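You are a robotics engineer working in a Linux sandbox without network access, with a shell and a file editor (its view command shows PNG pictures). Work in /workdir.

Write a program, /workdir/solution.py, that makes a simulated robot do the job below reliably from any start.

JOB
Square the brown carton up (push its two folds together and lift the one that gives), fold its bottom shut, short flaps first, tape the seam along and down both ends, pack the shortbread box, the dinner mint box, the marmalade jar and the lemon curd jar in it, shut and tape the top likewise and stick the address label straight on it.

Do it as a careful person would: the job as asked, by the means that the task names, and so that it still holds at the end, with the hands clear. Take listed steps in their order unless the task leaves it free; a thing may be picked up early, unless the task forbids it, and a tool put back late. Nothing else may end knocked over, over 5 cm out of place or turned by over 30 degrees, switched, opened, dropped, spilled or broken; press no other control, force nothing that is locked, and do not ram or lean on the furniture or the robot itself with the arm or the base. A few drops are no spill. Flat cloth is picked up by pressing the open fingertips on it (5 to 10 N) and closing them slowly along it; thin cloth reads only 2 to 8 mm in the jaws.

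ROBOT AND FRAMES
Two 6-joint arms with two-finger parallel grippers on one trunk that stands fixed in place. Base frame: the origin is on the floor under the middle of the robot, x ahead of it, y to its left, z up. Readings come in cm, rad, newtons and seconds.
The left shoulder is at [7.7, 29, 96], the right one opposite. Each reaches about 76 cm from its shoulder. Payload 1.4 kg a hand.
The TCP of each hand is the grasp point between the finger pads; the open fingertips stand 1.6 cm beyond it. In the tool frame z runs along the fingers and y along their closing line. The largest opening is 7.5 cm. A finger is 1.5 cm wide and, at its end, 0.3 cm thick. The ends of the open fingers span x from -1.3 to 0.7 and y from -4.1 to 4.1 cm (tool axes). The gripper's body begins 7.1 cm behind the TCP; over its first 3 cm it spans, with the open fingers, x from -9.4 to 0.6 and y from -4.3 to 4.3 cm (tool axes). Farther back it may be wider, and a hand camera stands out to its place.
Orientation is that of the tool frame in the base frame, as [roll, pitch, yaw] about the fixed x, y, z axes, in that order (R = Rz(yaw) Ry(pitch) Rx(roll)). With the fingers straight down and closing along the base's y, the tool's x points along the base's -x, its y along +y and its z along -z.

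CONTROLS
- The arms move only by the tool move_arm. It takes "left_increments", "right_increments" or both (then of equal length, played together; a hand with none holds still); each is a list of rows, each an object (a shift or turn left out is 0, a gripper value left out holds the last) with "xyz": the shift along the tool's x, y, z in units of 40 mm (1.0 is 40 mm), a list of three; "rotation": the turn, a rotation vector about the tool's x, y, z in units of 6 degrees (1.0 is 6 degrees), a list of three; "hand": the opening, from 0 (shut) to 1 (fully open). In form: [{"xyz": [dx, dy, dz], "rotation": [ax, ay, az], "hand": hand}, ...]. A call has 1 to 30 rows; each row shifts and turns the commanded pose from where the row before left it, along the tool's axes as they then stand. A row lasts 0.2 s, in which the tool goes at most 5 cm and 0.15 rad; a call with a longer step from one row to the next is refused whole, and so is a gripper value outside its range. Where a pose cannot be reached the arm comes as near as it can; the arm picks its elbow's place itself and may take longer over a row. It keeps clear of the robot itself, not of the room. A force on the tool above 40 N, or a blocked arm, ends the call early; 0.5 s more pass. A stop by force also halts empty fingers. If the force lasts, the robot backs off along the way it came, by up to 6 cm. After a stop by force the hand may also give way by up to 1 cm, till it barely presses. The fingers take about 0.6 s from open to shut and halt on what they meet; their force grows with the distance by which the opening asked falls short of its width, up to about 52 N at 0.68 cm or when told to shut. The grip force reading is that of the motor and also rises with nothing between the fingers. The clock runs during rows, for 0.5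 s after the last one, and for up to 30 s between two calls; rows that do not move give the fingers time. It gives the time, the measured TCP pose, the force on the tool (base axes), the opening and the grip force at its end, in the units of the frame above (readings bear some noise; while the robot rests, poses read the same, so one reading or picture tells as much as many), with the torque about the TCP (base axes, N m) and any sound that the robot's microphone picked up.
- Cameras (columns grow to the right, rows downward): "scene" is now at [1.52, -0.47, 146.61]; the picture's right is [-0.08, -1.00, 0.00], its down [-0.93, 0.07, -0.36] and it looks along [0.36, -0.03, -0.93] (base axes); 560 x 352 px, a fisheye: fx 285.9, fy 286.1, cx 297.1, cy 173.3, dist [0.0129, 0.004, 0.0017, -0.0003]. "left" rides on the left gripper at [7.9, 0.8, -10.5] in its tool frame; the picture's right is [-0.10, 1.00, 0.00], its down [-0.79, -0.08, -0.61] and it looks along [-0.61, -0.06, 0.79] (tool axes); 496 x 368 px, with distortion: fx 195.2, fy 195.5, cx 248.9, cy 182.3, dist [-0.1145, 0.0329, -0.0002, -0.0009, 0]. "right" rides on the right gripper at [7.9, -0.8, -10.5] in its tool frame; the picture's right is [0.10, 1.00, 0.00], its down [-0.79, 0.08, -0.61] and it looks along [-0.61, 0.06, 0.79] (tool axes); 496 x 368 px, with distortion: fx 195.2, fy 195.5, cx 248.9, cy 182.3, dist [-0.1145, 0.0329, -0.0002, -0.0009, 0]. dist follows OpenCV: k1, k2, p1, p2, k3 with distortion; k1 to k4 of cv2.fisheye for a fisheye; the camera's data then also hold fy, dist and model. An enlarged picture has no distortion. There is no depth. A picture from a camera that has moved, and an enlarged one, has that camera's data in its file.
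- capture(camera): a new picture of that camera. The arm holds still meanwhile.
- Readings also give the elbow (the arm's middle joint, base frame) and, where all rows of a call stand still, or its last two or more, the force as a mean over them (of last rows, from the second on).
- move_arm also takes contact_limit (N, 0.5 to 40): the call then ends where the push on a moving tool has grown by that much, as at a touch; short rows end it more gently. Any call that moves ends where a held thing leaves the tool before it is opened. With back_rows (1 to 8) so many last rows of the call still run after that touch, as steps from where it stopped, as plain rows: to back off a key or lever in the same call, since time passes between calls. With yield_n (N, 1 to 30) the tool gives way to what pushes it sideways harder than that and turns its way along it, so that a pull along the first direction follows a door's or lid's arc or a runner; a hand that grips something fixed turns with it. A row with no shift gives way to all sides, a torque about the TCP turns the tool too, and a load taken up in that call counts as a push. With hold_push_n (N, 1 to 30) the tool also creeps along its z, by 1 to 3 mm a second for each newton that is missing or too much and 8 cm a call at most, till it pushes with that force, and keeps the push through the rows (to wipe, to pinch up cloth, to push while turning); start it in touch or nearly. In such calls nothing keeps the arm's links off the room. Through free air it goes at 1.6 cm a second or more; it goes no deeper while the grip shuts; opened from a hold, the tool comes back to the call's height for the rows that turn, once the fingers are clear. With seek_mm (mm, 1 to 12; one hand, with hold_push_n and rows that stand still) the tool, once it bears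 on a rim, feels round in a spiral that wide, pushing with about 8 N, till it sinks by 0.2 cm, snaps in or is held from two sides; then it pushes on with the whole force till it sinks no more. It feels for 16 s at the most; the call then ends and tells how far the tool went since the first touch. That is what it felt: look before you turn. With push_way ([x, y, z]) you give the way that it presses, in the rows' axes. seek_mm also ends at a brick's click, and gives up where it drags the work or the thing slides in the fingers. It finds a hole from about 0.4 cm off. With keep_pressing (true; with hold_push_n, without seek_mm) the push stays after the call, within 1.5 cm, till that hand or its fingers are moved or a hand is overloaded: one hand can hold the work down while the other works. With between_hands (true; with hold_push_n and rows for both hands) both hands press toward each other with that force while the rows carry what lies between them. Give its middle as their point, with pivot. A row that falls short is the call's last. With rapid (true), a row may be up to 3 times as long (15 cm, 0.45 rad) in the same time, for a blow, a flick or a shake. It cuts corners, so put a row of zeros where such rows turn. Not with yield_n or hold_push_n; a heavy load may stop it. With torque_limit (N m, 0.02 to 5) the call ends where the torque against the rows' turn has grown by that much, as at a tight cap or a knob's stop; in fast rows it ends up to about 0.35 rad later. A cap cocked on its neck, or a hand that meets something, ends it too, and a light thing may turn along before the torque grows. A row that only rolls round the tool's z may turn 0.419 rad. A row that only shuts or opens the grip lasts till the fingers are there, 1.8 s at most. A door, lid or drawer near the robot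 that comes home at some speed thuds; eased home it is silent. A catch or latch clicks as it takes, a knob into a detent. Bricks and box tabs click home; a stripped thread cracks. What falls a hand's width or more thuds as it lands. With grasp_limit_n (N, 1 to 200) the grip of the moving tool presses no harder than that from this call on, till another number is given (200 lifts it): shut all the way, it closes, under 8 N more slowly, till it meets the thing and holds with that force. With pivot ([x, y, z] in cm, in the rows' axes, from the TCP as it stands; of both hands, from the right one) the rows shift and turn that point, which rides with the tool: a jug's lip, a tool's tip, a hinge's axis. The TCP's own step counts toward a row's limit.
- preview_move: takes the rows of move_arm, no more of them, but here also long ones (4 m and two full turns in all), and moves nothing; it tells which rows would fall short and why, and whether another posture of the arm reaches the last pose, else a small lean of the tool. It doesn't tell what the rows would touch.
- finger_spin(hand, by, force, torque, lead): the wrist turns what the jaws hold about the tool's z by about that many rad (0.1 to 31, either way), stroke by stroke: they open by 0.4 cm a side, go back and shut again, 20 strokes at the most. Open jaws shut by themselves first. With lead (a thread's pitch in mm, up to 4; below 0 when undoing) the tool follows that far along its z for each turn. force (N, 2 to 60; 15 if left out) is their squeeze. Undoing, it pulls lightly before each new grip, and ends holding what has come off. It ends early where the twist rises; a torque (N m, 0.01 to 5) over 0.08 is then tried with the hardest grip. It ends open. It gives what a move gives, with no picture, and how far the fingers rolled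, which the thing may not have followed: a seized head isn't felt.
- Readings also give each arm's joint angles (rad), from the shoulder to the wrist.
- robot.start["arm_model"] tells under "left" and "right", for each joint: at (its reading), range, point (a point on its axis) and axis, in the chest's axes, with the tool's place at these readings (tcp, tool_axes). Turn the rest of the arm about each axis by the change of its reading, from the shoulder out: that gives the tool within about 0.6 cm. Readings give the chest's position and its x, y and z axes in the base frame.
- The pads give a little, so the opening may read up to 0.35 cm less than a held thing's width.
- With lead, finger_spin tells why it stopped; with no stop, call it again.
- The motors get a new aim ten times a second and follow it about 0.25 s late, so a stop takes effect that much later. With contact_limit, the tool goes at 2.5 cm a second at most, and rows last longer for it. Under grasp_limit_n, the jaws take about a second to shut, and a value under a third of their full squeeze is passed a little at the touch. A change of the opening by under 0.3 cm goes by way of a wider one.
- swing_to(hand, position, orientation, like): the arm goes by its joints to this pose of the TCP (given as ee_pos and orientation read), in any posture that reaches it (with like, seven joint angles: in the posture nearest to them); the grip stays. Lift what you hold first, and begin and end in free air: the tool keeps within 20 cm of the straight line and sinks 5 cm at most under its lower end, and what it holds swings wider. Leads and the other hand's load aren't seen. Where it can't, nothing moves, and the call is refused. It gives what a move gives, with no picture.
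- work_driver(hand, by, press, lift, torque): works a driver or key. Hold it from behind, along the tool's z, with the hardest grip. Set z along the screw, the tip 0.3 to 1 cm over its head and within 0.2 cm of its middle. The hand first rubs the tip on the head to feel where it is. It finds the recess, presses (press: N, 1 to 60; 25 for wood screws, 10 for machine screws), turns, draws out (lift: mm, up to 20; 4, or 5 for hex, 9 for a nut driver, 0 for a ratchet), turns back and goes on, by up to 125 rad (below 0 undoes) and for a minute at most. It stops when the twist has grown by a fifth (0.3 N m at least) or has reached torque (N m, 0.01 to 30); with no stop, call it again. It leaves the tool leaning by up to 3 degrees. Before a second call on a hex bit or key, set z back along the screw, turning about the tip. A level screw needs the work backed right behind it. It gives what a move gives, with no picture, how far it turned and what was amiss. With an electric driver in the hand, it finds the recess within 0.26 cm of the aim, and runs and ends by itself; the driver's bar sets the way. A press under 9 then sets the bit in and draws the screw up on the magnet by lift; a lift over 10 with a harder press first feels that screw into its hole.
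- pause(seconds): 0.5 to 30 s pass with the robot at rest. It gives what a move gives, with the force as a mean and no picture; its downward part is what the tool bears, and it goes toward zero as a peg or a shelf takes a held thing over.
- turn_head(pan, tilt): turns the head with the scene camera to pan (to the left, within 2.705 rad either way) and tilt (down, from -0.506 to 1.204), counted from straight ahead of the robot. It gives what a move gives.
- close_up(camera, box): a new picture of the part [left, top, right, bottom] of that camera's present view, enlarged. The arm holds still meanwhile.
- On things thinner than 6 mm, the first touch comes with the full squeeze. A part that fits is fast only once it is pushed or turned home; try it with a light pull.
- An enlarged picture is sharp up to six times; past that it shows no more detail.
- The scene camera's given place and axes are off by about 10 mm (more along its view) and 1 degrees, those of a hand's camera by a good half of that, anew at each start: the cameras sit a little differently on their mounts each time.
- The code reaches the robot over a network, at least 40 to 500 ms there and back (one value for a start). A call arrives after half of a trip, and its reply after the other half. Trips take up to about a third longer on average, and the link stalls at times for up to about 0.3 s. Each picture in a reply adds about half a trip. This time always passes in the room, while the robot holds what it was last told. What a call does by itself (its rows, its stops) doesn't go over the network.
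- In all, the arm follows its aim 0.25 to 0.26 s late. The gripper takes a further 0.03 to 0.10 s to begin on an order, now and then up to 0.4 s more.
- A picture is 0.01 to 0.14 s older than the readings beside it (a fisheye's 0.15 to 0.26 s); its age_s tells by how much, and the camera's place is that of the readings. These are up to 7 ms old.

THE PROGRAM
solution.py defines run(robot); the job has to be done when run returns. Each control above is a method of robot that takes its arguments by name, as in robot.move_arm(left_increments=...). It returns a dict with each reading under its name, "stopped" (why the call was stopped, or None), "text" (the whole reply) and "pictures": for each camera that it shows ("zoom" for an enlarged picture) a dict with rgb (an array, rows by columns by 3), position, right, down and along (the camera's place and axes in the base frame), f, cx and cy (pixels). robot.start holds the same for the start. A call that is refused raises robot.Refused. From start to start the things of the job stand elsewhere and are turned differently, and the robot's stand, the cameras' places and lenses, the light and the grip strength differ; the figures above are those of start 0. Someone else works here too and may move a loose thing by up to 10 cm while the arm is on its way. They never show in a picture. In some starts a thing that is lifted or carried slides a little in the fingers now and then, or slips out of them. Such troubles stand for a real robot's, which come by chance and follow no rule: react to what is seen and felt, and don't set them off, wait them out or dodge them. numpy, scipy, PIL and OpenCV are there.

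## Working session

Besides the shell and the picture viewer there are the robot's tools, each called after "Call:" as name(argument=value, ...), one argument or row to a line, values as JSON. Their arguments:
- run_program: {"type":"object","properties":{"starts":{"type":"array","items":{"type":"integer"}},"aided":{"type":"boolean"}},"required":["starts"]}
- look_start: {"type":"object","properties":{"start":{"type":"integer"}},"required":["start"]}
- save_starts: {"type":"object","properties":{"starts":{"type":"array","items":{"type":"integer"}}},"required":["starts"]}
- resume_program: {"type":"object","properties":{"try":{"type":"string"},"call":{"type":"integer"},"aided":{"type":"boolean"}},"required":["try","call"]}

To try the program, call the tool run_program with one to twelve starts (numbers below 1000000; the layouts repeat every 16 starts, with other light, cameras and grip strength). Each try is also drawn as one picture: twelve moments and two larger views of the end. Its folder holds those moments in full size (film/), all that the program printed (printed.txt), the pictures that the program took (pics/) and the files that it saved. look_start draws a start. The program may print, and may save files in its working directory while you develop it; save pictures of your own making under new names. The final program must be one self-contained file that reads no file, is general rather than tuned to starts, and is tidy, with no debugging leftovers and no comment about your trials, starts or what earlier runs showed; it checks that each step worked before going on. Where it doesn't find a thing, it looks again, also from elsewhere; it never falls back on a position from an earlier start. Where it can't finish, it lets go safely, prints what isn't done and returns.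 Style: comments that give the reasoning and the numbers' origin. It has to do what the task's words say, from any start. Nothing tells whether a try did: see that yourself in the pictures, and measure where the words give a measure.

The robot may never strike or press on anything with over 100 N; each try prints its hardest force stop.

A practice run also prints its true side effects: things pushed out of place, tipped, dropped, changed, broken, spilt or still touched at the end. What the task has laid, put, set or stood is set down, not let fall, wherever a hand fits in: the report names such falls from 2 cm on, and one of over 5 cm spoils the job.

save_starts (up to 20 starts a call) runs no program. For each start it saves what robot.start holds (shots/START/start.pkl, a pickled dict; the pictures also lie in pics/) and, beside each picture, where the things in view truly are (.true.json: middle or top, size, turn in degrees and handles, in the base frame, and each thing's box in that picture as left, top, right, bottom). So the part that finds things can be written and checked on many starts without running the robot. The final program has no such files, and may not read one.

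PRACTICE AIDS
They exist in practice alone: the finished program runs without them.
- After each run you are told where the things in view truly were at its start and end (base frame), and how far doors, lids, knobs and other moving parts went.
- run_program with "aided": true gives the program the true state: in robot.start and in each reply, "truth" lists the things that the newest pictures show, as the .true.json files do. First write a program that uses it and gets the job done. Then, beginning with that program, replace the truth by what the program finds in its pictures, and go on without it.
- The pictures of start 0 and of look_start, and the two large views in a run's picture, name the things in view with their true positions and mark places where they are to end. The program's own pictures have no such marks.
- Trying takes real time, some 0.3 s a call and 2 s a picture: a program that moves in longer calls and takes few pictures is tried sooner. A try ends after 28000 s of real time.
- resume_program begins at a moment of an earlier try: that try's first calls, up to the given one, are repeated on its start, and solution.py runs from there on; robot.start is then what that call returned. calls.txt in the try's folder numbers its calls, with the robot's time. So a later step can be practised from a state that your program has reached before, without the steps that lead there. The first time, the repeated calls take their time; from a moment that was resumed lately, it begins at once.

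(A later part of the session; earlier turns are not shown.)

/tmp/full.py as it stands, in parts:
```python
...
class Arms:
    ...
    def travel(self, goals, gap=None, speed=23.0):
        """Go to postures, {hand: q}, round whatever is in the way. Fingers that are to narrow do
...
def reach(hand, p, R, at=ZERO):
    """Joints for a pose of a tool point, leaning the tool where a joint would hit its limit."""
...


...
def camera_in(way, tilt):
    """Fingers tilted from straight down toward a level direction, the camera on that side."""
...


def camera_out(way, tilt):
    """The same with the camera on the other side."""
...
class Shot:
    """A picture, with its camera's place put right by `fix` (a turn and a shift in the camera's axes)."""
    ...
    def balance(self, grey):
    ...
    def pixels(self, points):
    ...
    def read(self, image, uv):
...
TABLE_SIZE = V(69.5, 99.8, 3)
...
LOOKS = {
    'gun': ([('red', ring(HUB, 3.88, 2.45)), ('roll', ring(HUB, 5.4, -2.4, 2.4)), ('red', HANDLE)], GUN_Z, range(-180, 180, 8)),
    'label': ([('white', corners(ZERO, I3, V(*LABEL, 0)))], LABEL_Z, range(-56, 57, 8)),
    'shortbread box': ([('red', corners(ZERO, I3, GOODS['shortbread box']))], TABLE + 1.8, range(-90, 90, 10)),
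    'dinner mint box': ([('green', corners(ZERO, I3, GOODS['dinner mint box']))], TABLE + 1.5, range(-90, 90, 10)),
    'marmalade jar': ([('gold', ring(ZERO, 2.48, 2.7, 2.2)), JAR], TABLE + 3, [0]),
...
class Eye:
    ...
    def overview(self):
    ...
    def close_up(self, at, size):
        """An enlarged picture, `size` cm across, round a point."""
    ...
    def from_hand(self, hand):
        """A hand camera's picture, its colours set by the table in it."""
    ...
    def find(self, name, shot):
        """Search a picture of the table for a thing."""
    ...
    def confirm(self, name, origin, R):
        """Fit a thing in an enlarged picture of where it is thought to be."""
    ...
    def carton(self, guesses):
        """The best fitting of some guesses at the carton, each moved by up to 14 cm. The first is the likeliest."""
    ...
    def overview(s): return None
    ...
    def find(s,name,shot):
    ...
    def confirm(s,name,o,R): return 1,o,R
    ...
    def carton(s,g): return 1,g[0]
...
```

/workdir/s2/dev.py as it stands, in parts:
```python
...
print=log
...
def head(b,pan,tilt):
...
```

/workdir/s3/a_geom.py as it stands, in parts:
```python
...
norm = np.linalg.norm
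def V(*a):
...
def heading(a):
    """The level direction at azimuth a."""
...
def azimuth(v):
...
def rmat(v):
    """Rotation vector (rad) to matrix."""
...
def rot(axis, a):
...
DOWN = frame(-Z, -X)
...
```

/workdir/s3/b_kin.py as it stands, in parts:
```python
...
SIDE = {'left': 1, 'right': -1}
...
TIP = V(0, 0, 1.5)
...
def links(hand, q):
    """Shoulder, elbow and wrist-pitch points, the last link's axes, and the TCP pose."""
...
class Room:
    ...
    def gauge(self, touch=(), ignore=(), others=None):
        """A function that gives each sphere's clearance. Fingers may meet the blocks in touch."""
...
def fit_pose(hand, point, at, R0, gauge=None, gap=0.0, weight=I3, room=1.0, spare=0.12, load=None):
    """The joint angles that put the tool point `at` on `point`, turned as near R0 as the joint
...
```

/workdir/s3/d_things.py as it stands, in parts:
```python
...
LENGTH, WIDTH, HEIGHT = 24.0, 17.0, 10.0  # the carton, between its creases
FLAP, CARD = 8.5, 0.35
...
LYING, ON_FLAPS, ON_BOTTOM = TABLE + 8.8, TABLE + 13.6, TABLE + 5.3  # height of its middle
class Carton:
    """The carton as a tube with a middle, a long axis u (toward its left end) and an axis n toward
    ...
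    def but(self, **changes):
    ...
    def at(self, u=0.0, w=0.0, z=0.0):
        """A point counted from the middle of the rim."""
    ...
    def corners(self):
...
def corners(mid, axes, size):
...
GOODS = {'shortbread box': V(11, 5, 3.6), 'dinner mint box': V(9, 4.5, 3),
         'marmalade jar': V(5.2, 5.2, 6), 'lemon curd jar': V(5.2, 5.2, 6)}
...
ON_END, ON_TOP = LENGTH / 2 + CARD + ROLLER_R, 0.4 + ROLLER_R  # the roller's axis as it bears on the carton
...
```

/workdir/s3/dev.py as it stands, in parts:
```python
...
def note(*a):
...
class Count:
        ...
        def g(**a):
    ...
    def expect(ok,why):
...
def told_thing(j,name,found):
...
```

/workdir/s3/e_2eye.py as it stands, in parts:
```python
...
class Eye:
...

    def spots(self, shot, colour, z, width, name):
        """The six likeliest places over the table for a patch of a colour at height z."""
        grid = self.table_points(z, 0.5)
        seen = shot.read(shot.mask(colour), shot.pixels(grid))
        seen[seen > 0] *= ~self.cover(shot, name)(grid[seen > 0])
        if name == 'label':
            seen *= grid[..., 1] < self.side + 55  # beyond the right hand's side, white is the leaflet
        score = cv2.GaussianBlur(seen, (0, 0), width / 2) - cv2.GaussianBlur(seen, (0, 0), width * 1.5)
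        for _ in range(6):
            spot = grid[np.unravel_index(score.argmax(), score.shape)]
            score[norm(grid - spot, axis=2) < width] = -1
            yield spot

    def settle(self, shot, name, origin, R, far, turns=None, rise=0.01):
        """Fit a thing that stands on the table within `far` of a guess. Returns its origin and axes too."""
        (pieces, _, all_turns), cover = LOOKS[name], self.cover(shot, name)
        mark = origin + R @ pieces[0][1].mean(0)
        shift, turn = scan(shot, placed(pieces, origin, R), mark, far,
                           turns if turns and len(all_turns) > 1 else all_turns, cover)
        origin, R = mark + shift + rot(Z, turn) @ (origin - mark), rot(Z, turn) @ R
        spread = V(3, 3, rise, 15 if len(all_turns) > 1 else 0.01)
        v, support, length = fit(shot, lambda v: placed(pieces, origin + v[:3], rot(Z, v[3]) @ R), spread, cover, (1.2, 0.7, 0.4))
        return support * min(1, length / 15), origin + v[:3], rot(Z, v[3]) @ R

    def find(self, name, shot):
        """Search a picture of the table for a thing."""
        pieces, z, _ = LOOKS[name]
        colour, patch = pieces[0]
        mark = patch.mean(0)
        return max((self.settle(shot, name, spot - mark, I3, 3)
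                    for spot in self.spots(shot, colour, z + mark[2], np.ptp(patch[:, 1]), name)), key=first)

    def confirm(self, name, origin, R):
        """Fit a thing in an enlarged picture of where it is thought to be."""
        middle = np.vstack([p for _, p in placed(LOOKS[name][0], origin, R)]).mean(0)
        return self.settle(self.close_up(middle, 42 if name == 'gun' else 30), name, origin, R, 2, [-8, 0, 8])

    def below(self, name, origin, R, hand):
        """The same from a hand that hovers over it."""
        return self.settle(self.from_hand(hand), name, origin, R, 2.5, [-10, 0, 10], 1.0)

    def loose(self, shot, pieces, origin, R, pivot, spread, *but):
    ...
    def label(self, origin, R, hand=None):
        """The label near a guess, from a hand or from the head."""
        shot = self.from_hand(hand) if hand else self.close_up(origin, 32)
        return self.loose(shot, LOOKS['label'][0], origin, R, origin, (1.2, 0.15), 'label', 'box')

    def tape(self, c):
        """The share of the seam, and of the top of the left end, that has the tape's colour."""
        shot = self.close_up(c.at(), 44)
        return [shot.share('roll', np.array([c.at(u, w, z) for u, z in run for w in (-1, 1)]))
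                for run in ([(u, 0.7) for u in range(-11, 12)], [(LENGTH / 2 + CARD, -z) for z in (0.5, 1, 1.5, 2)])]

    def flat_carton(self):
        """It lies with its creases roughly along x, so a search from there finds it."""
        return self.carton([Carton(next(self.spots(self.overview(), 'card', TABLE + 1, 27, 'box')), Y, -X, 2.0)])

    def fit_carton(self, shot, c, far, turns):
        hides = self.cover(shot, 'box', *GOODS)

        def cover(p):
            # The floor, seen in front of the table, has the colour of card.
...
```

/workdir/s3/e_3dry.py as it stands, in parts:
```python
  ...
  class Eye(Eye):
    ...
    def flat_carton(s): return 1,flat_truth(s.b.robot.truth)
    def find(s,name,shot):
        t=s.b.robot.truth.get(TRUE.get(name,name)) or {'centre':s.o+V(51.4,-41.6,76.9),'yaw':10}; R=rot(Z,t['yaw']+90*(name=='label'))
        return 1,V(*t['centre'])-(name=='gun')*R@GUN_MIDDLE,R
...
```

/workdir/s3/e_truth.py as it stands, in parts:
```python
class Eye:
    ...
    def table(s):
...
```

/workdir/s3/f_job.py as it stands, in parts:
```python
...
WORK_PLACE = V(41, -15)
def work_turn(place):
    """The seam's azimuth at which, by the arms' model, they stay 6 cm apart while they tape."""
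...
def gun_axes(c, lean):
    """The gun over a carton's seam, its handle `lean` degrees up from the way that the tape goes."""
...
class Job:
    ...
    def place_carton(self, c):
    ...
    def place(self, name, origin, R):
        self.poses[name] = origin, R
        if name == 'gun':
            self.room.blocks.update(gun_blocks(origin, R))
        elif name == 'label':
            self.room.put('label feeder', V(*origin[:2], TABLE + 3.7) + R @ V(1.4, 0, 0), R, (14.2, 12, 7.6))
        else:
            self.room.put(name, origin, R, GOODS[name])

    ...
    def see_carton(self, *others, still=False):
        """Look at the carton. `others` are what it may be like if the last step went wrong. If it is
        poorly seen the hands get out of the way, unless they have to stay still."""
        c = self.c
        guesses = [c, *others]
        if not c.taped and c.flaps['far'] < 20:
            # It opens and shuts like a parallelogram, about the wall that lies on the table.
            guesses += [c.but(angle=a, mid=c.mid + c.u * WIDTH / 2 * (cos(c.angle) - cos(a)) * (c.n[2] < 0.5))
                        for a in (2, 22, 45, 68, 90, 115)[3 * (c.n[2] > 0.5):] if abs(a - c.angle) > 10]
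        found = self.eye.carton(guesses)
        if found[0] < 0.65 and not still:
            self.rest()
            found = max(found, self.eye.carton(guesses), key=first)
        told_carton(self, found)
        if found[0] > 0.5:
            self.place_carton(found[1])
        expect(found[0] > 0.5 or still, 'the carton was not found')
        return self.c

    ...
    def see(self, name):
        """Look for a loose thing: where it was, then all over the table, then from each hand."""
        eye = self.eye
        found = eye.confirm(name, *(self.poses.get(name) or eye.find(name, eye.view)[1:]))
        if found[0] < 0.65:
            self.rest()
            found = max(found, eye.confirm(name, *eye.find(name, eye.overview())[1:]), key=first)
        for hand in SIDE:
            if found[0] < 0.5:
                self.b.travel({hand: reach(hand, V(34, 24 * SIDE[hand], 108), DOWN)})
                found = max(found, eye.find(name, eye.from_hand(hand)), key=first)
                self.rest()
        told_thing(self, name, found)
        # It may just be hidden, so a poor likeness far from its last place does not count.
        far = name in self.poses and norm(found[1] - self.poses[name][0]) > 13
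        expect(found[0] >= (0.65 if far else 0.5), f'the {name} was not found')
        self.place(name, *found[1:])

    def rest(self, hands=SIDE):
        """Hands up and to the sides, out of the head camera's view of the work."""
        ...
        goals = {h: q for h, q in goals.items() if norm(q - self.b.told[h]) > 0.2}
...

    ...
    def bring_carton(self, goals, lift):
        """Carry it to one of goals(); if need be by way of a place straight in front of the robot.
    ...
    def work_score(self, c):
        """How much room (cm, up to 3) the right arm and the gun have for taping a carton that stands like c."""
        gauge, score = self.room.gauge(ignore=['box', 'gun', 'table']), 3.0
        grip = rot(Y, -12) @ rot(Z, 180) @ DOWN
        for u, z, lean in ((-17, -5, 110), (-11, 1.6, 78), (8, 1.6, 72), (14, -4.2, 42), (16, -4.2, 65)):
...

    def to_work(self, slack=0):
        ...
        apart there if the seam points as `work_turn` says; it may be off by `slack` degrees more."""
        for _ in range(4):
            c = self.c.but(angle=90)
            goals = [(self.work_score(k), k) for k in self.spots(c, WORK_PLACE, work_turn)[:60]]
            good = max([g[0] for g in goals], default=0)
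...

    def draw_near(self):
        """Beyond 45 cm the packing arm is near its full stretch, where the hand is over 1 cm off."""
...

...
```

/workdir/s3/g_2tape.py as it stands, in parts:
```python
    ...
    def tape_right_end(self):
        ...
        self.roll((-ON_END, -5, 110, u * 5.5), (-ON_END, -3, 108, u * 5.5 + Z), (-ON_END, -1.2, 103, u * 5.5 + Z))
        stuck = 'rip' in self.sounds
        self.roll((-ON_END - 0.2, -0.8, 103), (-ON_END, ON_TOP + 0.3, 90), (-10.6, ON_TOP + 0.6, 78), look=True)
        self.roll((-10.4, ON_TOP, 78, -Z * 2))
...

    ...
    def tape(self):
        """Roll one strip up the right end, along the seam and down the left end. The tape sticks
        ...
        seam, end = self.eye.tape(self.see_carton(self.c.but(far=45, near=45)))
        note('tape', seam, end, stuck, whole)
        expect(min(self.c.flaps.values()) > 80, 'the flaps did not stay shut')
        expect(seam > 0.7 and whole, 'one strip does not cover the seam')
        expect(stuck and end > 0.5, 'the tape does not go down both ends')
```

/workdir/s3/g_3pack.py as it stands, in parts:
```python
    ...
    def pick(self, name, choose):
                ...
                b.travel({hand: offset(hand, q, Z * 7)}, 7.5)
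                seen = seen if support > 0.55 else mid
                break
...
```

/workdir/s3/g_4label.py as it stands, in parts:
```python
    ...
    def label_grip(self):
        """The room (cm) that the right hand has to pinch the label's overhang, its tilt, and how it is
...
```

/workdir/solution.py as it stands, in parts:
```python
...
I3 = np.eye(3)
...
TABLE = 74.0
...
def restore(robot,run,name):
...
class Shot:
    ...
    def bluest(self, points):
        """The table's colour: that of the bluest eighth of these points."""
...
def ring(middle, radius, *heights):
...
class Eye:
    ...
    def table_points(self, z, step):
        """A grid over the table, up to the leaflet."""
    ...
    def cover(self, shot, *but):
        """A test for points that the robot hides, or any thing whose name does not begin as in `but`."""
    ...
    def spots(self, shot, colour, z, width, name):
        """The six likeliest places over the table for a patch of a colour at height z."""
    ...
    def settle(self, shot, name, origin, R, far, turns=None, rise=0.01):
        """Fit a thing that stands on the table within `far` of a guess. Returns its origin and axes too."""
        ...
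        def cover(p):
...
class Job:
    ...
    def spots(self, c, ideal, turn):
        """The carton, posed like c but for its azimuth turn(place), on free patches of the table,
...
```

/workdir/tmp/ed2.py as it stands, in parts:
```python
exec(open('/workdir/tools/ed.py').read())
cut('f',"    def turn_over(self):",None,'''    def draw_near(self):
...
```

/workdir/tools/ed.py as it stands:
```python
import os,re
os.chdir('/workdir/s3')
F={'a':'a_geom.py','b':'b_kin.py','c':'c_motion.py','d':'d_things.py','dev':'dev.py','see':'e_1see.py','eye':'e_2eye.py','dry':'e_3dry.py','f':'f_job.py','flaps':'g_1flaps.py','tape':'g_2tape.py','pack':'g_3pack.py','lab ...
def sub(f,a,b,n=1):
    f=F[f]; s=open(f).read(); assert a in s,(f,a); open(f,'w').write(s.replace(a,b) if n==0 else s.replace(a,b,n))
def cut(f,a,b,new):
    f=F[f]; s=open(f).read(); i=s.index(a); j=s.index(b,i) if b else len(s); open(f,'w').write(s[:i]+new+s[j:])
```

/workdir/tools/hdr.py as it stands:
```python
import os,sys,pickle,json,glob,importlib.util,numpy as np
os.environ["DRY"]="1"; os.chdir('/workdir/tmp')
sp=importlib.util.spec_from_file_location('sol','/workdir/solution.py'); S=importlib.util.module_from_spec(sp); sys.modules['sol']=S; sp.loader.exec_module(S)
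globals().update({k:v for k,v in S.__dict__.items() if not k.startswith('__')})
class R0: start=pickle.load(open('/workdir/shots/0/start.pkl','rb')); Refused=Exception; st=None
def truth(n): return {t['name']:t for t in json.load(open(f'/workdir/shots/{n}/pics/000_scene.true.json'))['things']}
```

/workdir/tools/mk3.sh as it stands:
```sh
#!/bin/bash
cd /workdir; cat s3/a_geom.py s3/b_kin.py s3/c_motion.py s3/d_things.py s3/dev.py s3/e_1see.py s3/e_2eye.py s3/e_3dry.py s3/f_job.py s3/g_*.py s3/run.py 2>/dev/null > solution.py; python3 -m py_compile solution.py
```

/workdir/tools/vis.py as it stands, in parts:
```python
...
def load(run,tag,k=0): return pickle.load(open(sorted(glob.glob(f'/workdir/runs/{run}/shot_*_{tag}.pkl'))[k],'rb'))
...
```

View /workdir/tmp/v.png

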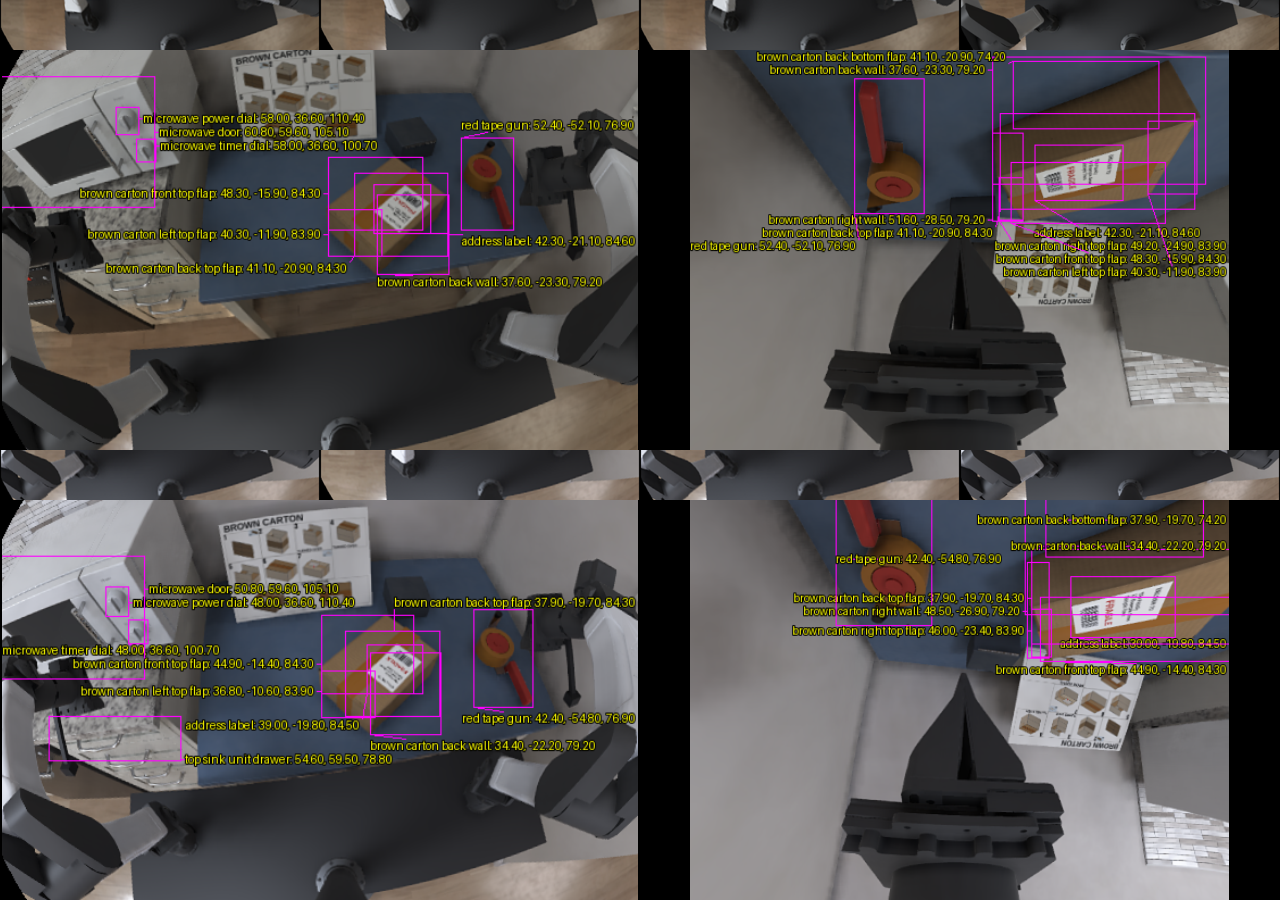

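```bash
cd /workdir; cat > tmp/tp.py <<'E'
exec(open('/workdir/tools/hdr.py').read())
import re
for run in sorted(glob.glob('/workdir/runs/080_start*')+glob.glob('/workdir/runs/077_start*')):
    L=open(run+'/log.txt',errors='ignore').read().split('\n')
    try: ck=pickle.load(open(run+'/ck_0.pkl','rb'))
    except Exception: continue
    de=ck[5]; fix=de['fix']; grey=de['view'][2]['grey']
    for i,l in enumerate(L):
        if l.startswith('tape '):
            m=re.match(r'\s*see#(\d+) \S+ \[\s*(\S+)\s+(\S+)\s+(\S+)\s*\] (\S+)',L[i-1])
            if not m: continue
            n=int(m[1]); mid=V(float(m[2]),float(m[3]),float(m[4])); c=Carton(mid,heading(float(m[5])),Z)
            pic=pickle.load(open(f'{run}/shot_{n+1:03d}_zoom.pkl','rb'))[0]
            s=Shot(pic,fix).balance(grey); tint=np.float32(s.abv[0]+s.abv[1])
            def rel(run):
                f=lambda ws: np.array([s.read(tint,s.pixels(np.array([c.at(u,w,z) for w in ws]))).mean() for u,z in run])
                return f((-1,0,1))-f((-5,-4.5,4.5,5))
            a=rel([(u,.7) for u in range(-11,12)]); e=rel([(12.35,-z) for z in (.5,1,1.5,2,2.5,3,3.5,4,4.5,5,6)])
            print(run[-11:],n,l[5:15],'seam %.2f %.2f'%(a.min(),np.median(a)),'end',' '.join('%d'%(100*x) for x in e))
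E
python3 tmp/tp.py
```

```text
077_start26 159 [1.0, 1.0] seam 0.58 0.59 end 54 55 53 52 52 52 51 51 52 52 45
077_start26 323 [1.0, 1.0] seam 0.60 0.62 end 52 51 50 48 47 46 45 45 45 44 42
077_start27 158 [1.0, 1.0] seam 0.62 0.64 end 54 58 60 59 59 58 58 58 58 58 48
077_start27 311 [1.0, 1.0] seam 0.58 0.60 end 46 49 49 47 45 44 42 40 39 39 37
077_start28 196 [1.0, 1.0] seam 0.59 0.61 end 58 58 58 55 56 56 55 56 56 55 25
077_start28 529 [1.0, 6.78 seam 0.60 0.63 end 0 0 0 -1 0 -1 0 8 32 49 52
077_start29 171 [1.0, 1.0] seam 0.67 0.69 end 58 57 56 54 54 54 54 53 53 53 29
077_start29 387 [1.0, 1.0] seam 0.63 0.65 end 48 47 47 45 45 44 43 43 42 42 39
077_start31 182 [1.0, 1.0] seam 0.54 0.56 end 71 72 71 70 69 69 68 67 67 65 32
077_start31 355 [1.0, 1.0] seam 0.56 0.59 end 54 54 53 51 50 49 48 47 47 46 44
077_start32 178 [1.0, 1.0] seam 0.66 0.69 end 59 61 60 59 59 58 58 58 58 57 43
077_start32 389 [1.0, 1.0] seam 0.68 0.70 end 50 53 53 52 51 50 49 49 48 47 46
077_start36 284 [1.0, 0.99 seam 0.62 0.65 end 62 60 60 59 58 58 58 58 58 57 28
077_start36 467 [1.0, 0.99 seam 0.67 0.69 end 43 43 42 41 40 38 37 36 36 35 32
077_start37 162 [1.0, 1.0] seam 0.62 0.65 end 61 63 62 60 59 59 58 59 58 58 49
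077_start37 372 [1.0, 1.0] seam 0.61 0.64 end 46 47 45 42 41 41 40 40 39 40 39
080_start20 190 1.0 0.98 T seam 0.57 0.59 end 56 62 60 59 59 58 58 57 57 57 46
080_start20 340 1.0 1.0 Tr seam 0.61 0.63 end 45 44 42 40 39 37 36 35 34 34 31
080_start34 160 1.0 1.0 Tr seam 0.58 0.62 end 56 60 60 58 57 58 57 56 56 57 49
080_start34 344 1.0 1.0 Tr seam 0.64 0.66 end 47 47 46 44 42 41 41 40 39 39 37
080_start35 147 1.0 1.0 Tr seam 0.69 0.72 end 59 59 57 56 55 54 54 55 55 54 45
080_start35 332 1.0 1.0 Tr seam 0.69 0.72 end 49 48 48 47 46 46 46 44 43 42 40
080_start35 382 1.0 1.0 Tr seam 0.69 0.72 end 49 48 47 47 47 45 45 44 43 41 40
080_start35 432 1.0 1.0 Tr seam 0.70 0.72 end 48 49 49 48 47 45 44 44 44 43 41
080_start38 191 1.0 1.0 Tr seam 0.63 0.65 end 58 61 60 60 59 59 58 58 57 57 37
080_start38 397 1.0 1.0 Tr seam 0.60 0.61 end 52 54 53 51 50 49 48 46 45 45 43
080_start39 162 1.0 1.0 Tr seam 0.50 0.55 end 53 57 57 57 57 56 56 56 55 55 46
080_start39 323 1.0 1.0 Tr seam 0.55 0.57 end 49 50 47 45 45 43 43 42 41 40 39
080_start40 157 1.0 1.0 Tr seam 0.61 0.65 end 55 59 60 59 58 57 57 57 57 57 44
080_start40 355 1.0 1.0 Tr seam 0.67 0.69 end 41 41 40 39 37 36 36 34 33 32 30
080_start41 193 1.0 1.0 Tr seam 0.68 0.70 end 64 64 62 62 61 60 60 60 60 60 45
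080_start44 182 1.0 1.0 Tr seam 0.62 0.65 end 57 59 57 57 57 56 55 55 57 57 24
080_start44 458 1.0 0.0 Tr seam 0.65 0.67 end 2 0 0 0 0 0 0 4 24 46 51
080_start46 172 1.0 1.0 Tr seam 0.68 0.70 end 54 53 54 53 53 52 52 52 53 53 48
080_start46 331 0.96 1.0 T seam -0.00 0.71 end 48 50 49 48 48 47 47 46 46 45 43
080_start48 214 1.0 1.0 Tr seam 0.61 0.63 end 58 61 61 60 60 60 59 59 60 59 44
080_start49 227 1.0 1.0 Tr seam 0.53 0.56 end 52 55 56 56 55 54 54 54 54 53 41
080_start49 450 1.0 0.2 Tr seam 0.50 0.53 end 27 26 25 24 23 22 21 20 19 18 16
080_start49 500 1.0 0.18 T seam 0.49 0.53 end 28 27 25 24 23 22 21 20 19 18 17
080_start49 550 1.0 0.22 T seam 0.49 0.53 end 28 27 25 24 23 22 21 20 19 19 17
```

```bash
cd /workdir; grep -a 'roll .*\[14\.  *-0.9\|^work' runs/080_start44/log.txt | cut -c1-90 | tr '\n' ';'; cat > tmp/el.py <<'E'
exec(open('/workdir/tools/hdr.py').read())
def meas(c,low):
    q=fit_pose('left', c.at(4.5, 6.5, 0.9), TIP, camera_in(rot(Z, 116) @ c.u, 66))[0]
    el=links('left',q)[1]; F=rmat((0,0,-q[0]))@rmat((0,q[1]+q[2]-math.pi/2,0))
    p=c.at(ON_END+.4,0,-.9)+gun_axes(c,low)@V(-29.4,3.3,0)
    return F.T@(p-el), norm(p-el)
for zz in (ON_BOTTOM,ON_FLAPS):
  for y in range(-26,0,4):
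    print(zz,y,[ (x,meas(Carton(V(x,y,zz),heading(work_turn(V(x,y))),Z),46)[0].round()) for x in (34,38,42,46)])
print(meas(Carton(V(44.8,-22.7,ON_BOTTOM),heading(119),Z),43),meas(Carton(V(44.8,-22.7,ON_BOTTOM),heading(119),Z),49))
for a in (115,119,123,127,131): print(a,meas(Carton(V(44.8,-22.7,ON_BOTTOM),heading(a),Z),43))
E
python3 tmp/el.py | sed 's/array//g;s/  */ /g;s/\. / /g'
```

```text
work 3.0 39 -1.79 -46.46;work 3.0 39 3.0 -1.72;work 3.0 39 3.0 -1.82;roll 164 [14.  -0.9 43. ] [12.9  0.4  2.2];work 3.0 60 1.27 -44.84;work 3.0 60 1.83 -1.24;work 3.0 60 1.96 -1.52;roll 436 [14.  -0.9 43. ] [14.   0.4  0.9];work 3.0 60 1.99 -1.4;roll 492 [14.  -0.9 43. ] [14.2  0.7  0.8];work 3.0 60 1.82 -1.14;roll 549 [14.  -0.9 43. ] [14.3  1.   0.8];79.3 -26 [(34, ([ -1., -11., 4.])), (38, ([ 1., -10., 6.])), (42, ([ 3., -10., 6.])), (46, ([ 6., -9., 8.]))]
79.3 -22 [(34, ([ -4., -11., 2.])), (38, ([ -2., -11., 3.])), (42, ([ -1., -10., 5.])), (46, ([ 2., -10., 6.]))]
79.3 -18 [(34, ([ -5., -11., -3.])), (38, ([ -6., -11., 1.])), (42, ([ -3., -11., 3.])), (46, ([ -1., -11., 4.]))]
79.3 -14 [(34, ([ -3., -11., -8.])), (38, ([ -5., -11., -4.])), (42, ([ -6., -11., 0.])), (46, ([ -4., -11., 2.]))]
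79.3 -10 [(34, ([ -2., -11., -11.])), (38, ([ -3., -11., -8.])), (42, ([ -5., -11., -5.])), (46, ([ -6., -11., -0.]))]
79.3 -6 [(34, ([ -0., -10., -14.])), (38, ([ -2., -10., -11.])), (42, ([ -4., -10., -8.])), (46, ([ -5., -10., -5.]))]
79.3 -2 [(34, ([ 0., -9., -16.])), (38, ([ -1., -9., -14.])), (42, ([ -3., -9., -11.])), (46, ([ -4., -10., -8.]))]
87.6 -26 [(34, ([ -1., -11., 9.])), (38, ([ 1., -10., 10.])), (42, ([ 4., -10., 11.])), (46, ([-7., -9., 19.]))]
87.6 -22 [(34, ([ -4., -11., 7.])), (38, ([ -2., -11., 8.])), (42, ([ -0., -11., 9.])), (46, ([ 3., -10., 10.]))]
87.6 -18 [(34, ([ -6., -11., 3.])), (38, ([ -5., -11., 7.])), (42, ([ -3., -11., 8.])), (46, ([ -1., -11., 9.]))]
87.6 -14 [(34, ([ -5., -11., -1.])), (38, ([ -6., -11., 2.])), (42, ([ -6., -11., 6.])), (46, ([ -4., -11., 7.]))]
87.6 -10 [(34, ([ -5., -11., -5.])), (38, ([ -6., -11., -2.])), (42, ([ -6., -11., 1.])), (46, ([ -6., -11., 6.]))]
87.6 -6 [(34, ([ -4., -10., -7.])), (38, ([ -5., -10., -5.])), (42, ([ -6., -10., -2.])), (46, ([ -6., -10., 2.]))]
87.6 -2 [(34, ([-4., -9., -9.])), (38, ([-5., -9., -7.])), (42, ([-6., -9., -4.])), (46, ([ -6., -10., -1.]))]
(([ 1.9, -8.8, 4.7]), 10.169024152889333) (([ 2.7, -10 , 7.4]), 12.795493333489274)
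115 (([ 2.9, -6.8, 5.4]), 9.156378099026671)
119 (([ 1.9, -8.8, 4.7]), 10.169024152889333)
123 (([ 0.9, -10.9, 4.2]), 11.663241041843827)
127 (([ 0.1, -13 , 3.7]), 13.459940478806761)
131 (([ -0.5, -15.1, 3.2]), 15.434283334969823)
```

```bash
cd /workdir; grep -a '^place\|^carry\|AGAIN\|FAILED\|calibr\|packer' runs/080_start41/log.txt | cut -c1-130 | head -24; echo; grep -a 'calibr\|lemon' runs/080_start48/log.txt | cut -c1-130 | head -12; ls runs/080_start48 | grep shot | tail -8 | tr '\n' ' '
```

```text
calibrated [-0.2 -0.5 -1. ] [ 0.1  1.1 -0.2] [64.9 -8.3] 0.81
place dinner mint box left 7.08 [66.8  5.7 75.5] [52.2 32.3 75.5]
AGAIN <lambda> the fold did not give
carry [40.  -8.  87.6] 87 0.14 [7.5, 0]
carry [ 44.  -16.   87.2] 127 0.18 [7.5, 0]
carry [44.  -8.  82.8] 87 0.17 [7.5, 0]
carry [42.  -6.  79.3] 87 0.15 [7.5, 0]
packer right -0.03 0.45
place lemon curd jar right 5.17 [34.7 21.3 77. ] [ 61.2 -10.2  77. ]
place shortbread box left 6.25 [62.8 19.1 75.8] [37.2 14.8 75.8]
place dinner mint box left 4.46 [51.8 32.  75.5] [37.2 14.8 75.5]
place marmalade jar left 8.13 [39.2 28.8 77. ] [37.2 22.3 77. ]
AGAIN pack the lemon curd jar was not found
AGAIN pack the lemon curd jar was not found
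AGAIN pack the lemon curd jar was not found
FAILED the lemon curd jar was not found

calibrated [ 0.1 -0.2 -0.3] [-0.9  0.9 -0.6] [64.9 -8.4] 0.78
  thing 77 lemon curd jar 0.36 [41.1 25.9 77. ] [  5.7 -10.9   0. ] (-103.0, 0)
  thing 322 lemon curd jar 0.35 [38.7 18.1 77. ] [  3.3 -18.7   0. ] (-103.0, 0)
AGAIN pack the lemon curd jar was not found
  thing 335 lemon curd jar 0.43 [38.6 17.4 77. ] [  3.2 -19.4   0. ] (-103.0, 0)
  thing 345 lemon curd jar 0.46 [38.7 18.2 77. ] [  3.3 -18.6   0. ] (-103.0, 0)
AGAIN pack the lemon curd jar was not found
  thing 358 lemon curd jar 0.39 [38.6 17.4 77. ] [  3.2 -19.4   0. ] (-103.0, 0)
  thing 368 lemon curd jar 0.4 [38.7 18.3 77. ] [  3.3 -18.5   0. ] (-103.0, 0)
AGAIN pack the lemon curd jar was not found
  thing 381 lemon curd jar 0.46 [38.8 18.3 77. ] [  3.4 -18.5  -0. ] (-103.0, 0)
  thing 391 lemon curd jar 0.48 [38.8 18.4 77. ] [  3.4 -18.4   0. ] (-103.0, 0)
shot_377_hand.pkl shot_380_hand.pkl shot_382_zoom.pkl shot_383_zoom.pkl shot_384_all.pkl shot_385_zoom.pkl shot_387_hand.pkl shot_390_hand.pkl 
```

```bash
cd /workdir; python3 tools/shots.py tmp/v.png 080_start48:384 080_start48:387; cat > tmp/lj.py <<'E'
import os,sys,pickle,importlib.util,numpy as np
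os.chdir('/workdir/tmp')
sp=importlib.util.spec_from_file_location('sol','/workdir/solution.py'); S=importlib.util.module_from_spec(sp); sys.modules['sol']=S; sp.loader.exec_module(S)
globals().update({k:v for k,v in S.__dict__.items() if not k.startswith('__')})
class R0: start=pickle.load(open('/workdir/shots/0/start.pkl','rb')); Refused=Exception; st=None
j=restore(R0(),'080_start48',0); e=j.eye; name='lemon curd jar'
for f in ('384_all','387_hand'):
    pic,tr,last,bl=pickle.load(open(f'/workdir/runs/080_start48/shot_{f}.pkl','rb')); j.b.last=last; j.room.blocks=bl
    if 'all' in f: s=Shot(pic,e.fix).balance(e.view.grey)
    else:
        s=Shot(pic,e.mounts['left']); s.balance(s.bluest(e.table_points(TABLE, 2)) * e.view.grey / e.blue)
    print(f,e.front,e.side,{k:v[0] for k,v in bl.items() if 'jar' in k or 'box'==k[-3:]})
    print([ (sp_,round(e.settle(s,name,sp_,I3,3)[0],2)) for sp_ in e.spots(s,'other',77,5.2,name)])
    p=V(35.4,36.8,77); print('at truth',e.settle(s,name,p,I3,3)[:2],s.pixels(p),e.cover(s,name)(ring(p,2.5,0)).mean())
E
python3 tmp/lj.py | sed 's/array//g;s/  */ /g;s/\. / /g'
```

```text
384_all 30.142057642377907 -58.2866197413206 {'lemon curd jar': ([41.6, 35.8, 77 ])}
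[(([79.6, 41.2, 77 ]), 0.22), (([ 48.1, -31.3, 77 ]), 0.1), (([74.1, 41.2, 77 ]), 0.09), (([53.6, 41.2, 77 ]), 0.15), (([ 46.6, -41.3, 77 ]), 0.18), (([ 30.1, -10.8, 77 ]), 0.18)]
at truth (0.5517241379310345, ([35.6, 37.2, 77 ])) [145.3 195.8] 0.0
387_hand 30.142057642377907 -58.2866197413206 {'lemon curd jar': ([41.6, 35.8, 77 ])}
[(([ 45.6, -12.3, 77 ]), 0.0), (([ 44.6, -18.8, 77 ]), 0.0), (([60.6, 41.2, 77 ]), 0.16), (([66.1, 41.2, 77 ]), 0.16), (([55.1, 41.2, 77 ]), 0.06), (([77.1, 41.2, 77 ]), 0.12)]
at truth (0.7450980392156863, ([36.8, 35.4, 77 ])) [325.1 48.3] 0.0
```

View /workdir/tmp/v.png

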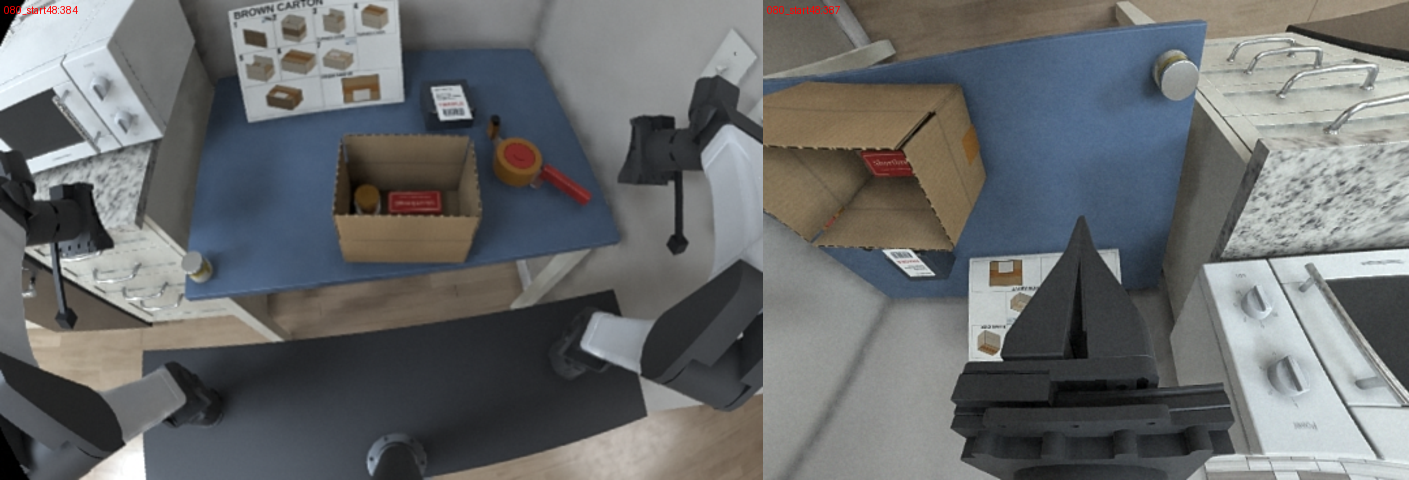

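```bash
cd /workdir; cat > tmp/e1.py <<'E'
exec(open('/workdir/tools/ed.py').read())
# 1 tape
cut('eye','    def tape(self, c):','    def flat_carton','''    def tape(self, c):
        """The share of the seam, and of the top 3 cm of the left end, that is taped. By the light, the
        tape's a + b is 0.2 to 0.7 higher than that of the card beside it."""
        shot = self.close_up(c.at(), 44)
        tint = np.float32(shot.abv[0] + shot.abv[1])

        def taped(u, z):
            strip, card = (shot.read(tint, shot.pixels(np.array([c.at(u, w, z) for w in ws]))).mean()
                           for ws in ((-1, 0, 1), (-5, -4.5, 4.5, 5)))
            return strip - card > 0.11
        return (np.mean([taped(u, 0.7) for u in range(-11, 12)]),
                np.mean([taped(LENGTH / 2 + CARD, -z) for z in np.arange(0.5, 3.1, 0.5)]))

''')
sub('tape',"""        stuck = 'rip' in self.sounds
""","""        # Should the tape snap down here, a new strip begins where the roller is.
        stuck, self.sounds = 'rip' in self.sounds.split('snap')[-1], ''
""")
sub('tape',"        note('tape', seam, end, stuck, whole)\n","        note('tape', seam, end, stuck, whole)\n        told_end(self)\n")
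sub('tape',"expect(stuck and end > 0.5,","expect(stuck and end > 0.6,")
open('dev.py','a').write('''
def told_end(j):
    if DRY: return
    c=j.c; way=rot(Z,-45)@c.u
    with suppress(Failed):
        j.b.travel({'right':reach('right',c.at(-12.35,0,10)-way*10,camera_out(way,40))}); j.eye.from_hand('right'); note('end picture',j.b.robot.calls)
    j.rest()
''')
# 2 + 5 work place
sub('f',"""        gauge, score = self.room.gauge(ignore=['box', 'gun', 'table']), 3.0
""","""        gauge = self.room.gauge(ignore=['box', 'gun', 'table'])
        # Further out and to the right than this line, the gun's handle would come down on the left forearm.
        score = min(3.0, 1.5 + (c.mid[1] + 20.6 - 0.93 * (c.mid[0] - 42)) / 2)
""")
cut('f','        for _ in range(4):\n            c = self.c.but(angle=90)\n            goals = [(self.work','    def draw_near','''        for k in range(4):
            # The carton lags the hands' turn by some degrees, so each try aims further round.
            c = self.c.but(angle=90)
            spots = self.spots(c, WORK_PLACE, lambda place: work_turn(place) + 1.5 + 2 * k)
            goals = [(self.work_score(spot), spot) for spot in spots[:60]]
            good = max([g[0] for g in goals], default=0)
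            note('work', good, len(goals), self.work_score(c), azimuth(c.u) - work_turn(c.mid))
            if (abs(azimuth(c.u) - work_turn(c.mid) - 2) < 5 + slack + max(0, k - 1)
                    and self.work_score(c) > min(good - 1.5, 0.5) and c.corners()[:, 0].min() > self.eye.front - 3):
                return
            expect(goals, 'there is no room on the table to work on the carton')
            self.bring_carton(lambda: [spot for score, spot in goals if score > min(good - 0.5, 1.5)], 0)
            if DRY: return
        expect(False, 'the carton would not turn')

''')
# 3 search
sub('eye',"""    def spots(self, shot, colour, z, width, name):""",'''    def off_table(self, shot, points):
        """Which points are seen against something else than the table."""
        rays = points - shot.at
        foot = shot.at[:2] + rays[..., :2] / rays[..., 2:] * (TABLE - shot.at[2]) - (self.front, self.side)
        return np.any((foot < 0.5) | (foot > TABLE_SIZE[:2] - 0.5), axis=-1)

    def out_of_sight(self, name, origin):
        """Whether most of a place is hidden from the head."""
        return self.cover(self.view, name)(ring(origin, 2.5, -2, 2)).mean() > 0.5

    def spots(self, shot, colour, z, width, name):''')
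sub('eye',"""        if name == 'label':
            seen *=""","""        if colour == 'other':
            seen *= ~self.off_table(shot, grid)
        if name == 'label':
            seen *=""")
sub('eye',"""        (pieces, _, all_turns), cover = LOOKS[name], self.cover(shot, name)
""","""        (pieces, _, all_turns), hides = LOOKS[name], self.cover(shot, name)

        def cover(p):
            # Glass only shows against the table's blue.
            return hides(p) | self.off_table(shot, p) & ('jar' in name)

""")
cut('eye','    def find(self, name, shot):','    def confirm','''    def find(self, name, shot, last=None):
        """Search a picture of the table for a thing, and the 11 cm round its last place."""
        pieces, z, _ = LOOKS[name]
        colour, patch = pieces[0]
        mark = patch.mean(0)
        guesses = [(spot - mark, I3, 3) for spot in self.spots(shot, colour, z + mark[2], np.ptp(patch[:, 1]), name)]
        return max((self.settle(shot, name, *guess) for guess in guesses + ([(*last, 11)] if last else [])), key=first)

''')
sub('eye',"""        return self.settle(self.from_hand(hand), name, origin, R, 2.5, [-10, 0, 10], 1.0)
""","""        shot = self.from_hand(hand)
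        found = self.settle(shot, name, origin, R, 2.5, [-10, 0, 10], 1.0)
        return found if found[0] > 0.55 else max(found, self.settle(shot, name, origin, R, 11), key=first)
""")
cut('f','        eye = self.eye\n        found = eye.confirm(name','    def rest(','''        eye, last = self.eye, self.poses.get(name)
        found = eye.confirm(name, *(last or eye.find(name, eye.view)[1:]))
        if found[0] < 0.65:
            self.rest()
            found = max(found, eye.confirm(name, *eye.find(name, eye.overview(), last)[1:]), key=first)
        if found[0] < 0.65 and last and name in GOODS and eye.out_of_sight(name, last[0]):
            # It was stood behind the carton. The hand that goes for it will look.
            return
        for hand in SIDE:
            if found[0] < 0.5:
                self.b.travel({hand: reach(hand, V(32, 24 * SIDE[hand], 108), DOWN)})
                found = max(found, eye.find(name, eye.from_hand(hand), last), key=first)
                self.rest()
        told_thing(self, name, found)
        # It may just be hidden, so a poor likeness far from its last place does not count.
        far = last and norm(found[1] - last[0]) > 13
        expect(found[0] >= (0.65 if far else 0.5), f'the {name} was not found')
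        self.place(name, *found[1:])

''')
sub('pack',"""            self.rest()
            self.see(name)
            if norm(self.poses[name][0] - mid) < 0.6""","""            if support > 0.55 and self.eye.out_of_sight(name, seen):
                self.place(name, V(*seen[:2], mid[2]), turned)
                continue
            self.rest()
            self.see(name)
            if norm(self.poses[name][0] - mid) < 0.6""")
sub('pack',"seen = seen if support > 0.55 else mid","seen = seen if support > 0.55 and norm(seen - mid) < 3.5 else mid")
sub('dry',"def find(s,name,shot):","def out_of_sight(s,*a): return False\n    def find(s,name,shot,last=None):")
E
python3 tmp/e1.py && tools/mk3.sh && sed -i 's/^    p=V(35.4.*/    print(e.find(name,s)[:2],e.find(name,s,(V(41.6,35.8,77),I3))[:2])/' tmp/lj.py && python3 tmp/lj.py | sed 's/array//g;s/  */ /g;s/\. / /g'
cat > tmp/lf.py <<'E'
exec(open('/workdir/tools/hdr.py').read())
j=restore(R0(),'080_start40',13); was=j.c; print(was.mid,azimuth(was.u),j.poses['label'][0],azimuth(j.poses['label'][1][:,0]),j.eye.front,j.eye.side,j.label_grip()[:2])
for nm,turn in (('work',work_turn),('same',lambda p:azimuth(was.u)),('110',lambda p:110),('95',lambda p:95)):
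    o=[]
    sp=j.spots(was,was.mid[:2],turn)
    for i,c in enumerate(sp):
        if c.mid[0]%4 or c.mid[1]%4: continue
        j.place_carton(c); o.append((i,int(c.mid[0]),int(c.mid[1]),round(j.label_grip()[0],1)))
    j.place_carton(was); print(nm,len(sp),[x for x in o if x[3]>0.3][:14])
E
python3 tmp/lf.py; grep -a 'label' runs/080_start40/log.txt | cut -c1-110 | head; grep -a -A3 '^carry' runs/080_start33/log.txt | cut -c1-190 | head
```

```text
384_all 30.142057642377907 -58.2866197413206 {'lemon curd jar': ([41.6, 35.8, 77 ])}
[(([35.1, 36.2, 77 ]), 0.89), (([ 48.1, -31.3, 77 ]), 0.1), (([ 46.6, -41.3, 77 ]), 0.18), (([ 30.1, -10.8, 77 ]), 0.21), (([ 45.6, -18.8, 77 ]), 0.0), (([48.1, 0.2, 77 ]), 0.07)]
(0.8888888888888888, ([35.6, 37.2, 77 ])) (0.8888888888888888, ([35.6, 37.2, 77 ]))
387_hand 30.142057642377907 -58.2866197413206 {'lemon curd jar': ([41.6, 35.8, 77 ])}
[(([37.1, 34.7, 77 ]), 0.75), (([ 45.6, -12.3, 77 ]), 0.0), (([ 44.6, -18.8, 77 ]), 0.0), (([ 71.6, -16.3, 77 ]), 0.31), (([ 67.1, -49.8, 77 ]), 0.0), (([ 30.1, -23.8, 77 ]), 0.0)]
(0.7450980392156863, ([36.8, 35.4, 77 ])) (0.7450980392156863, ([36.8, 35.4, 77 ]))
[ 34.7 -18.5  78.9] 118.58247524324968 [ 55.9 -30.9  81.5] -3.1963119799801016 20.360212384360572 -68.28292695313905 (0.9087318185775919, 48)
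work 89 [(10, 36, -12, 1.5), (18, 40, -12, 0.7), (21, 36, -8, 1.9), (29, 40, -8, 1.6), (32, 36, -4, 2.2), (37, 40, -4, 2.0), (44, 36, 0, 2.5), (50, 40, 0, 2.5), (58, 36, 4, 2.5), (60, 44, 0, 1.2), (64, 40, 4, 2.5), (71, 44, 4, 2.5)]
same 101 [(3, 36, -16, 2.2), (10, 36, -12, 2.5), (18, 40, -12, 2.5), (20, 36, -8, 2.2), (27, 40, -8, 2.5), (31, 36, -4, 2.5), (35, 44, -12, 0.6), (37, 40, -4, 2.5), (42, 44, -8, 1.6), (46, 36, 0, 2.5), (52, 44, -4, 1.9), (53, 40, 0, 2.5), (62, 48, -8, 1.6), (64, 36, 4, 2.5)]
110 120 [(3, 36, -16, 2.5), (6, 32, -20, 0.5), (8, 32, -16, 2.5), (15, 36, -12, 2.5), (17, 32, -12, 2.5), (25, 40, -12, 2.5), (28, 36, -8, 2.3), (29, 32, -8, 2.5), (38, 40, -8, 2.5), (43, 36, -4, 2.5), (45, 32, -4, 2.5), (49, 40, -4, 2.5), (55, 44, -8, 2.5), (59, 36, 0, 2.5)]
95 154 [(5, 36, -16, 2.4), (9, 32, -20, 1.0), (11, 32, -16, 2.5), (24, 36, -12, 2.5), (31, 32, -12, 2.5), (49, 36, -8, 2.5), (51, 32, -8, 2.5), (62, 40, -8, 2.5), (69, 36, -4, 2.5), (71, 32, -4, 2.5), (76, 40, -4, 2.5), (82, 44, -8, 2.5), (87, 36, 0, 2.5), (90, 32, 0, 2.5)]
label grip -0.62 48 [ 11.8 -11.8  89.4]
label below 0.91 [ 0.   0.8 -0.9] [-0.   0.1 -0.4]
label held 0.0 [0. 0. 0.] 58.0 -360.0
AGAIN take_label the label is not in the hand
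label grip -0.58 48 [ 11.8 -11.8  89.4]
label below 0.9 [ 0.1  0.7 -0.9] [ 0.   0.1 -0.3]
label held 0.0 [0. 0. 0.] 58.0 -360.0
AGAIN take_label the label is not in the hand
label grip -0.59 48 [ 11.8 -11.8  89.4]
label below 0.89 [ 0.1  0.7 -0.9] [ 0.   0.1 -0.2]
carry [34.  -8.  87.6] 87 0.14 [0, 7.5]
  approach 0.93 0.8
clamped [array([-1.6, 12.3,  0.9]), array([  1.6, -12.5,  -0.1])] | C[31.7, -13.9, 74.2] y-82.0 t0 wall 88 bot 1 -0 nan 0 top 1 0 nan -0
carried [array([-0.5, 10.6,  4.7]), array([  1. , -12.3,   3.7])] | C[25.0, -6.4, 86.4] y-74.0 t63 wall 60 bot 1 -0 nan 0 top -1 1 nan -0
```

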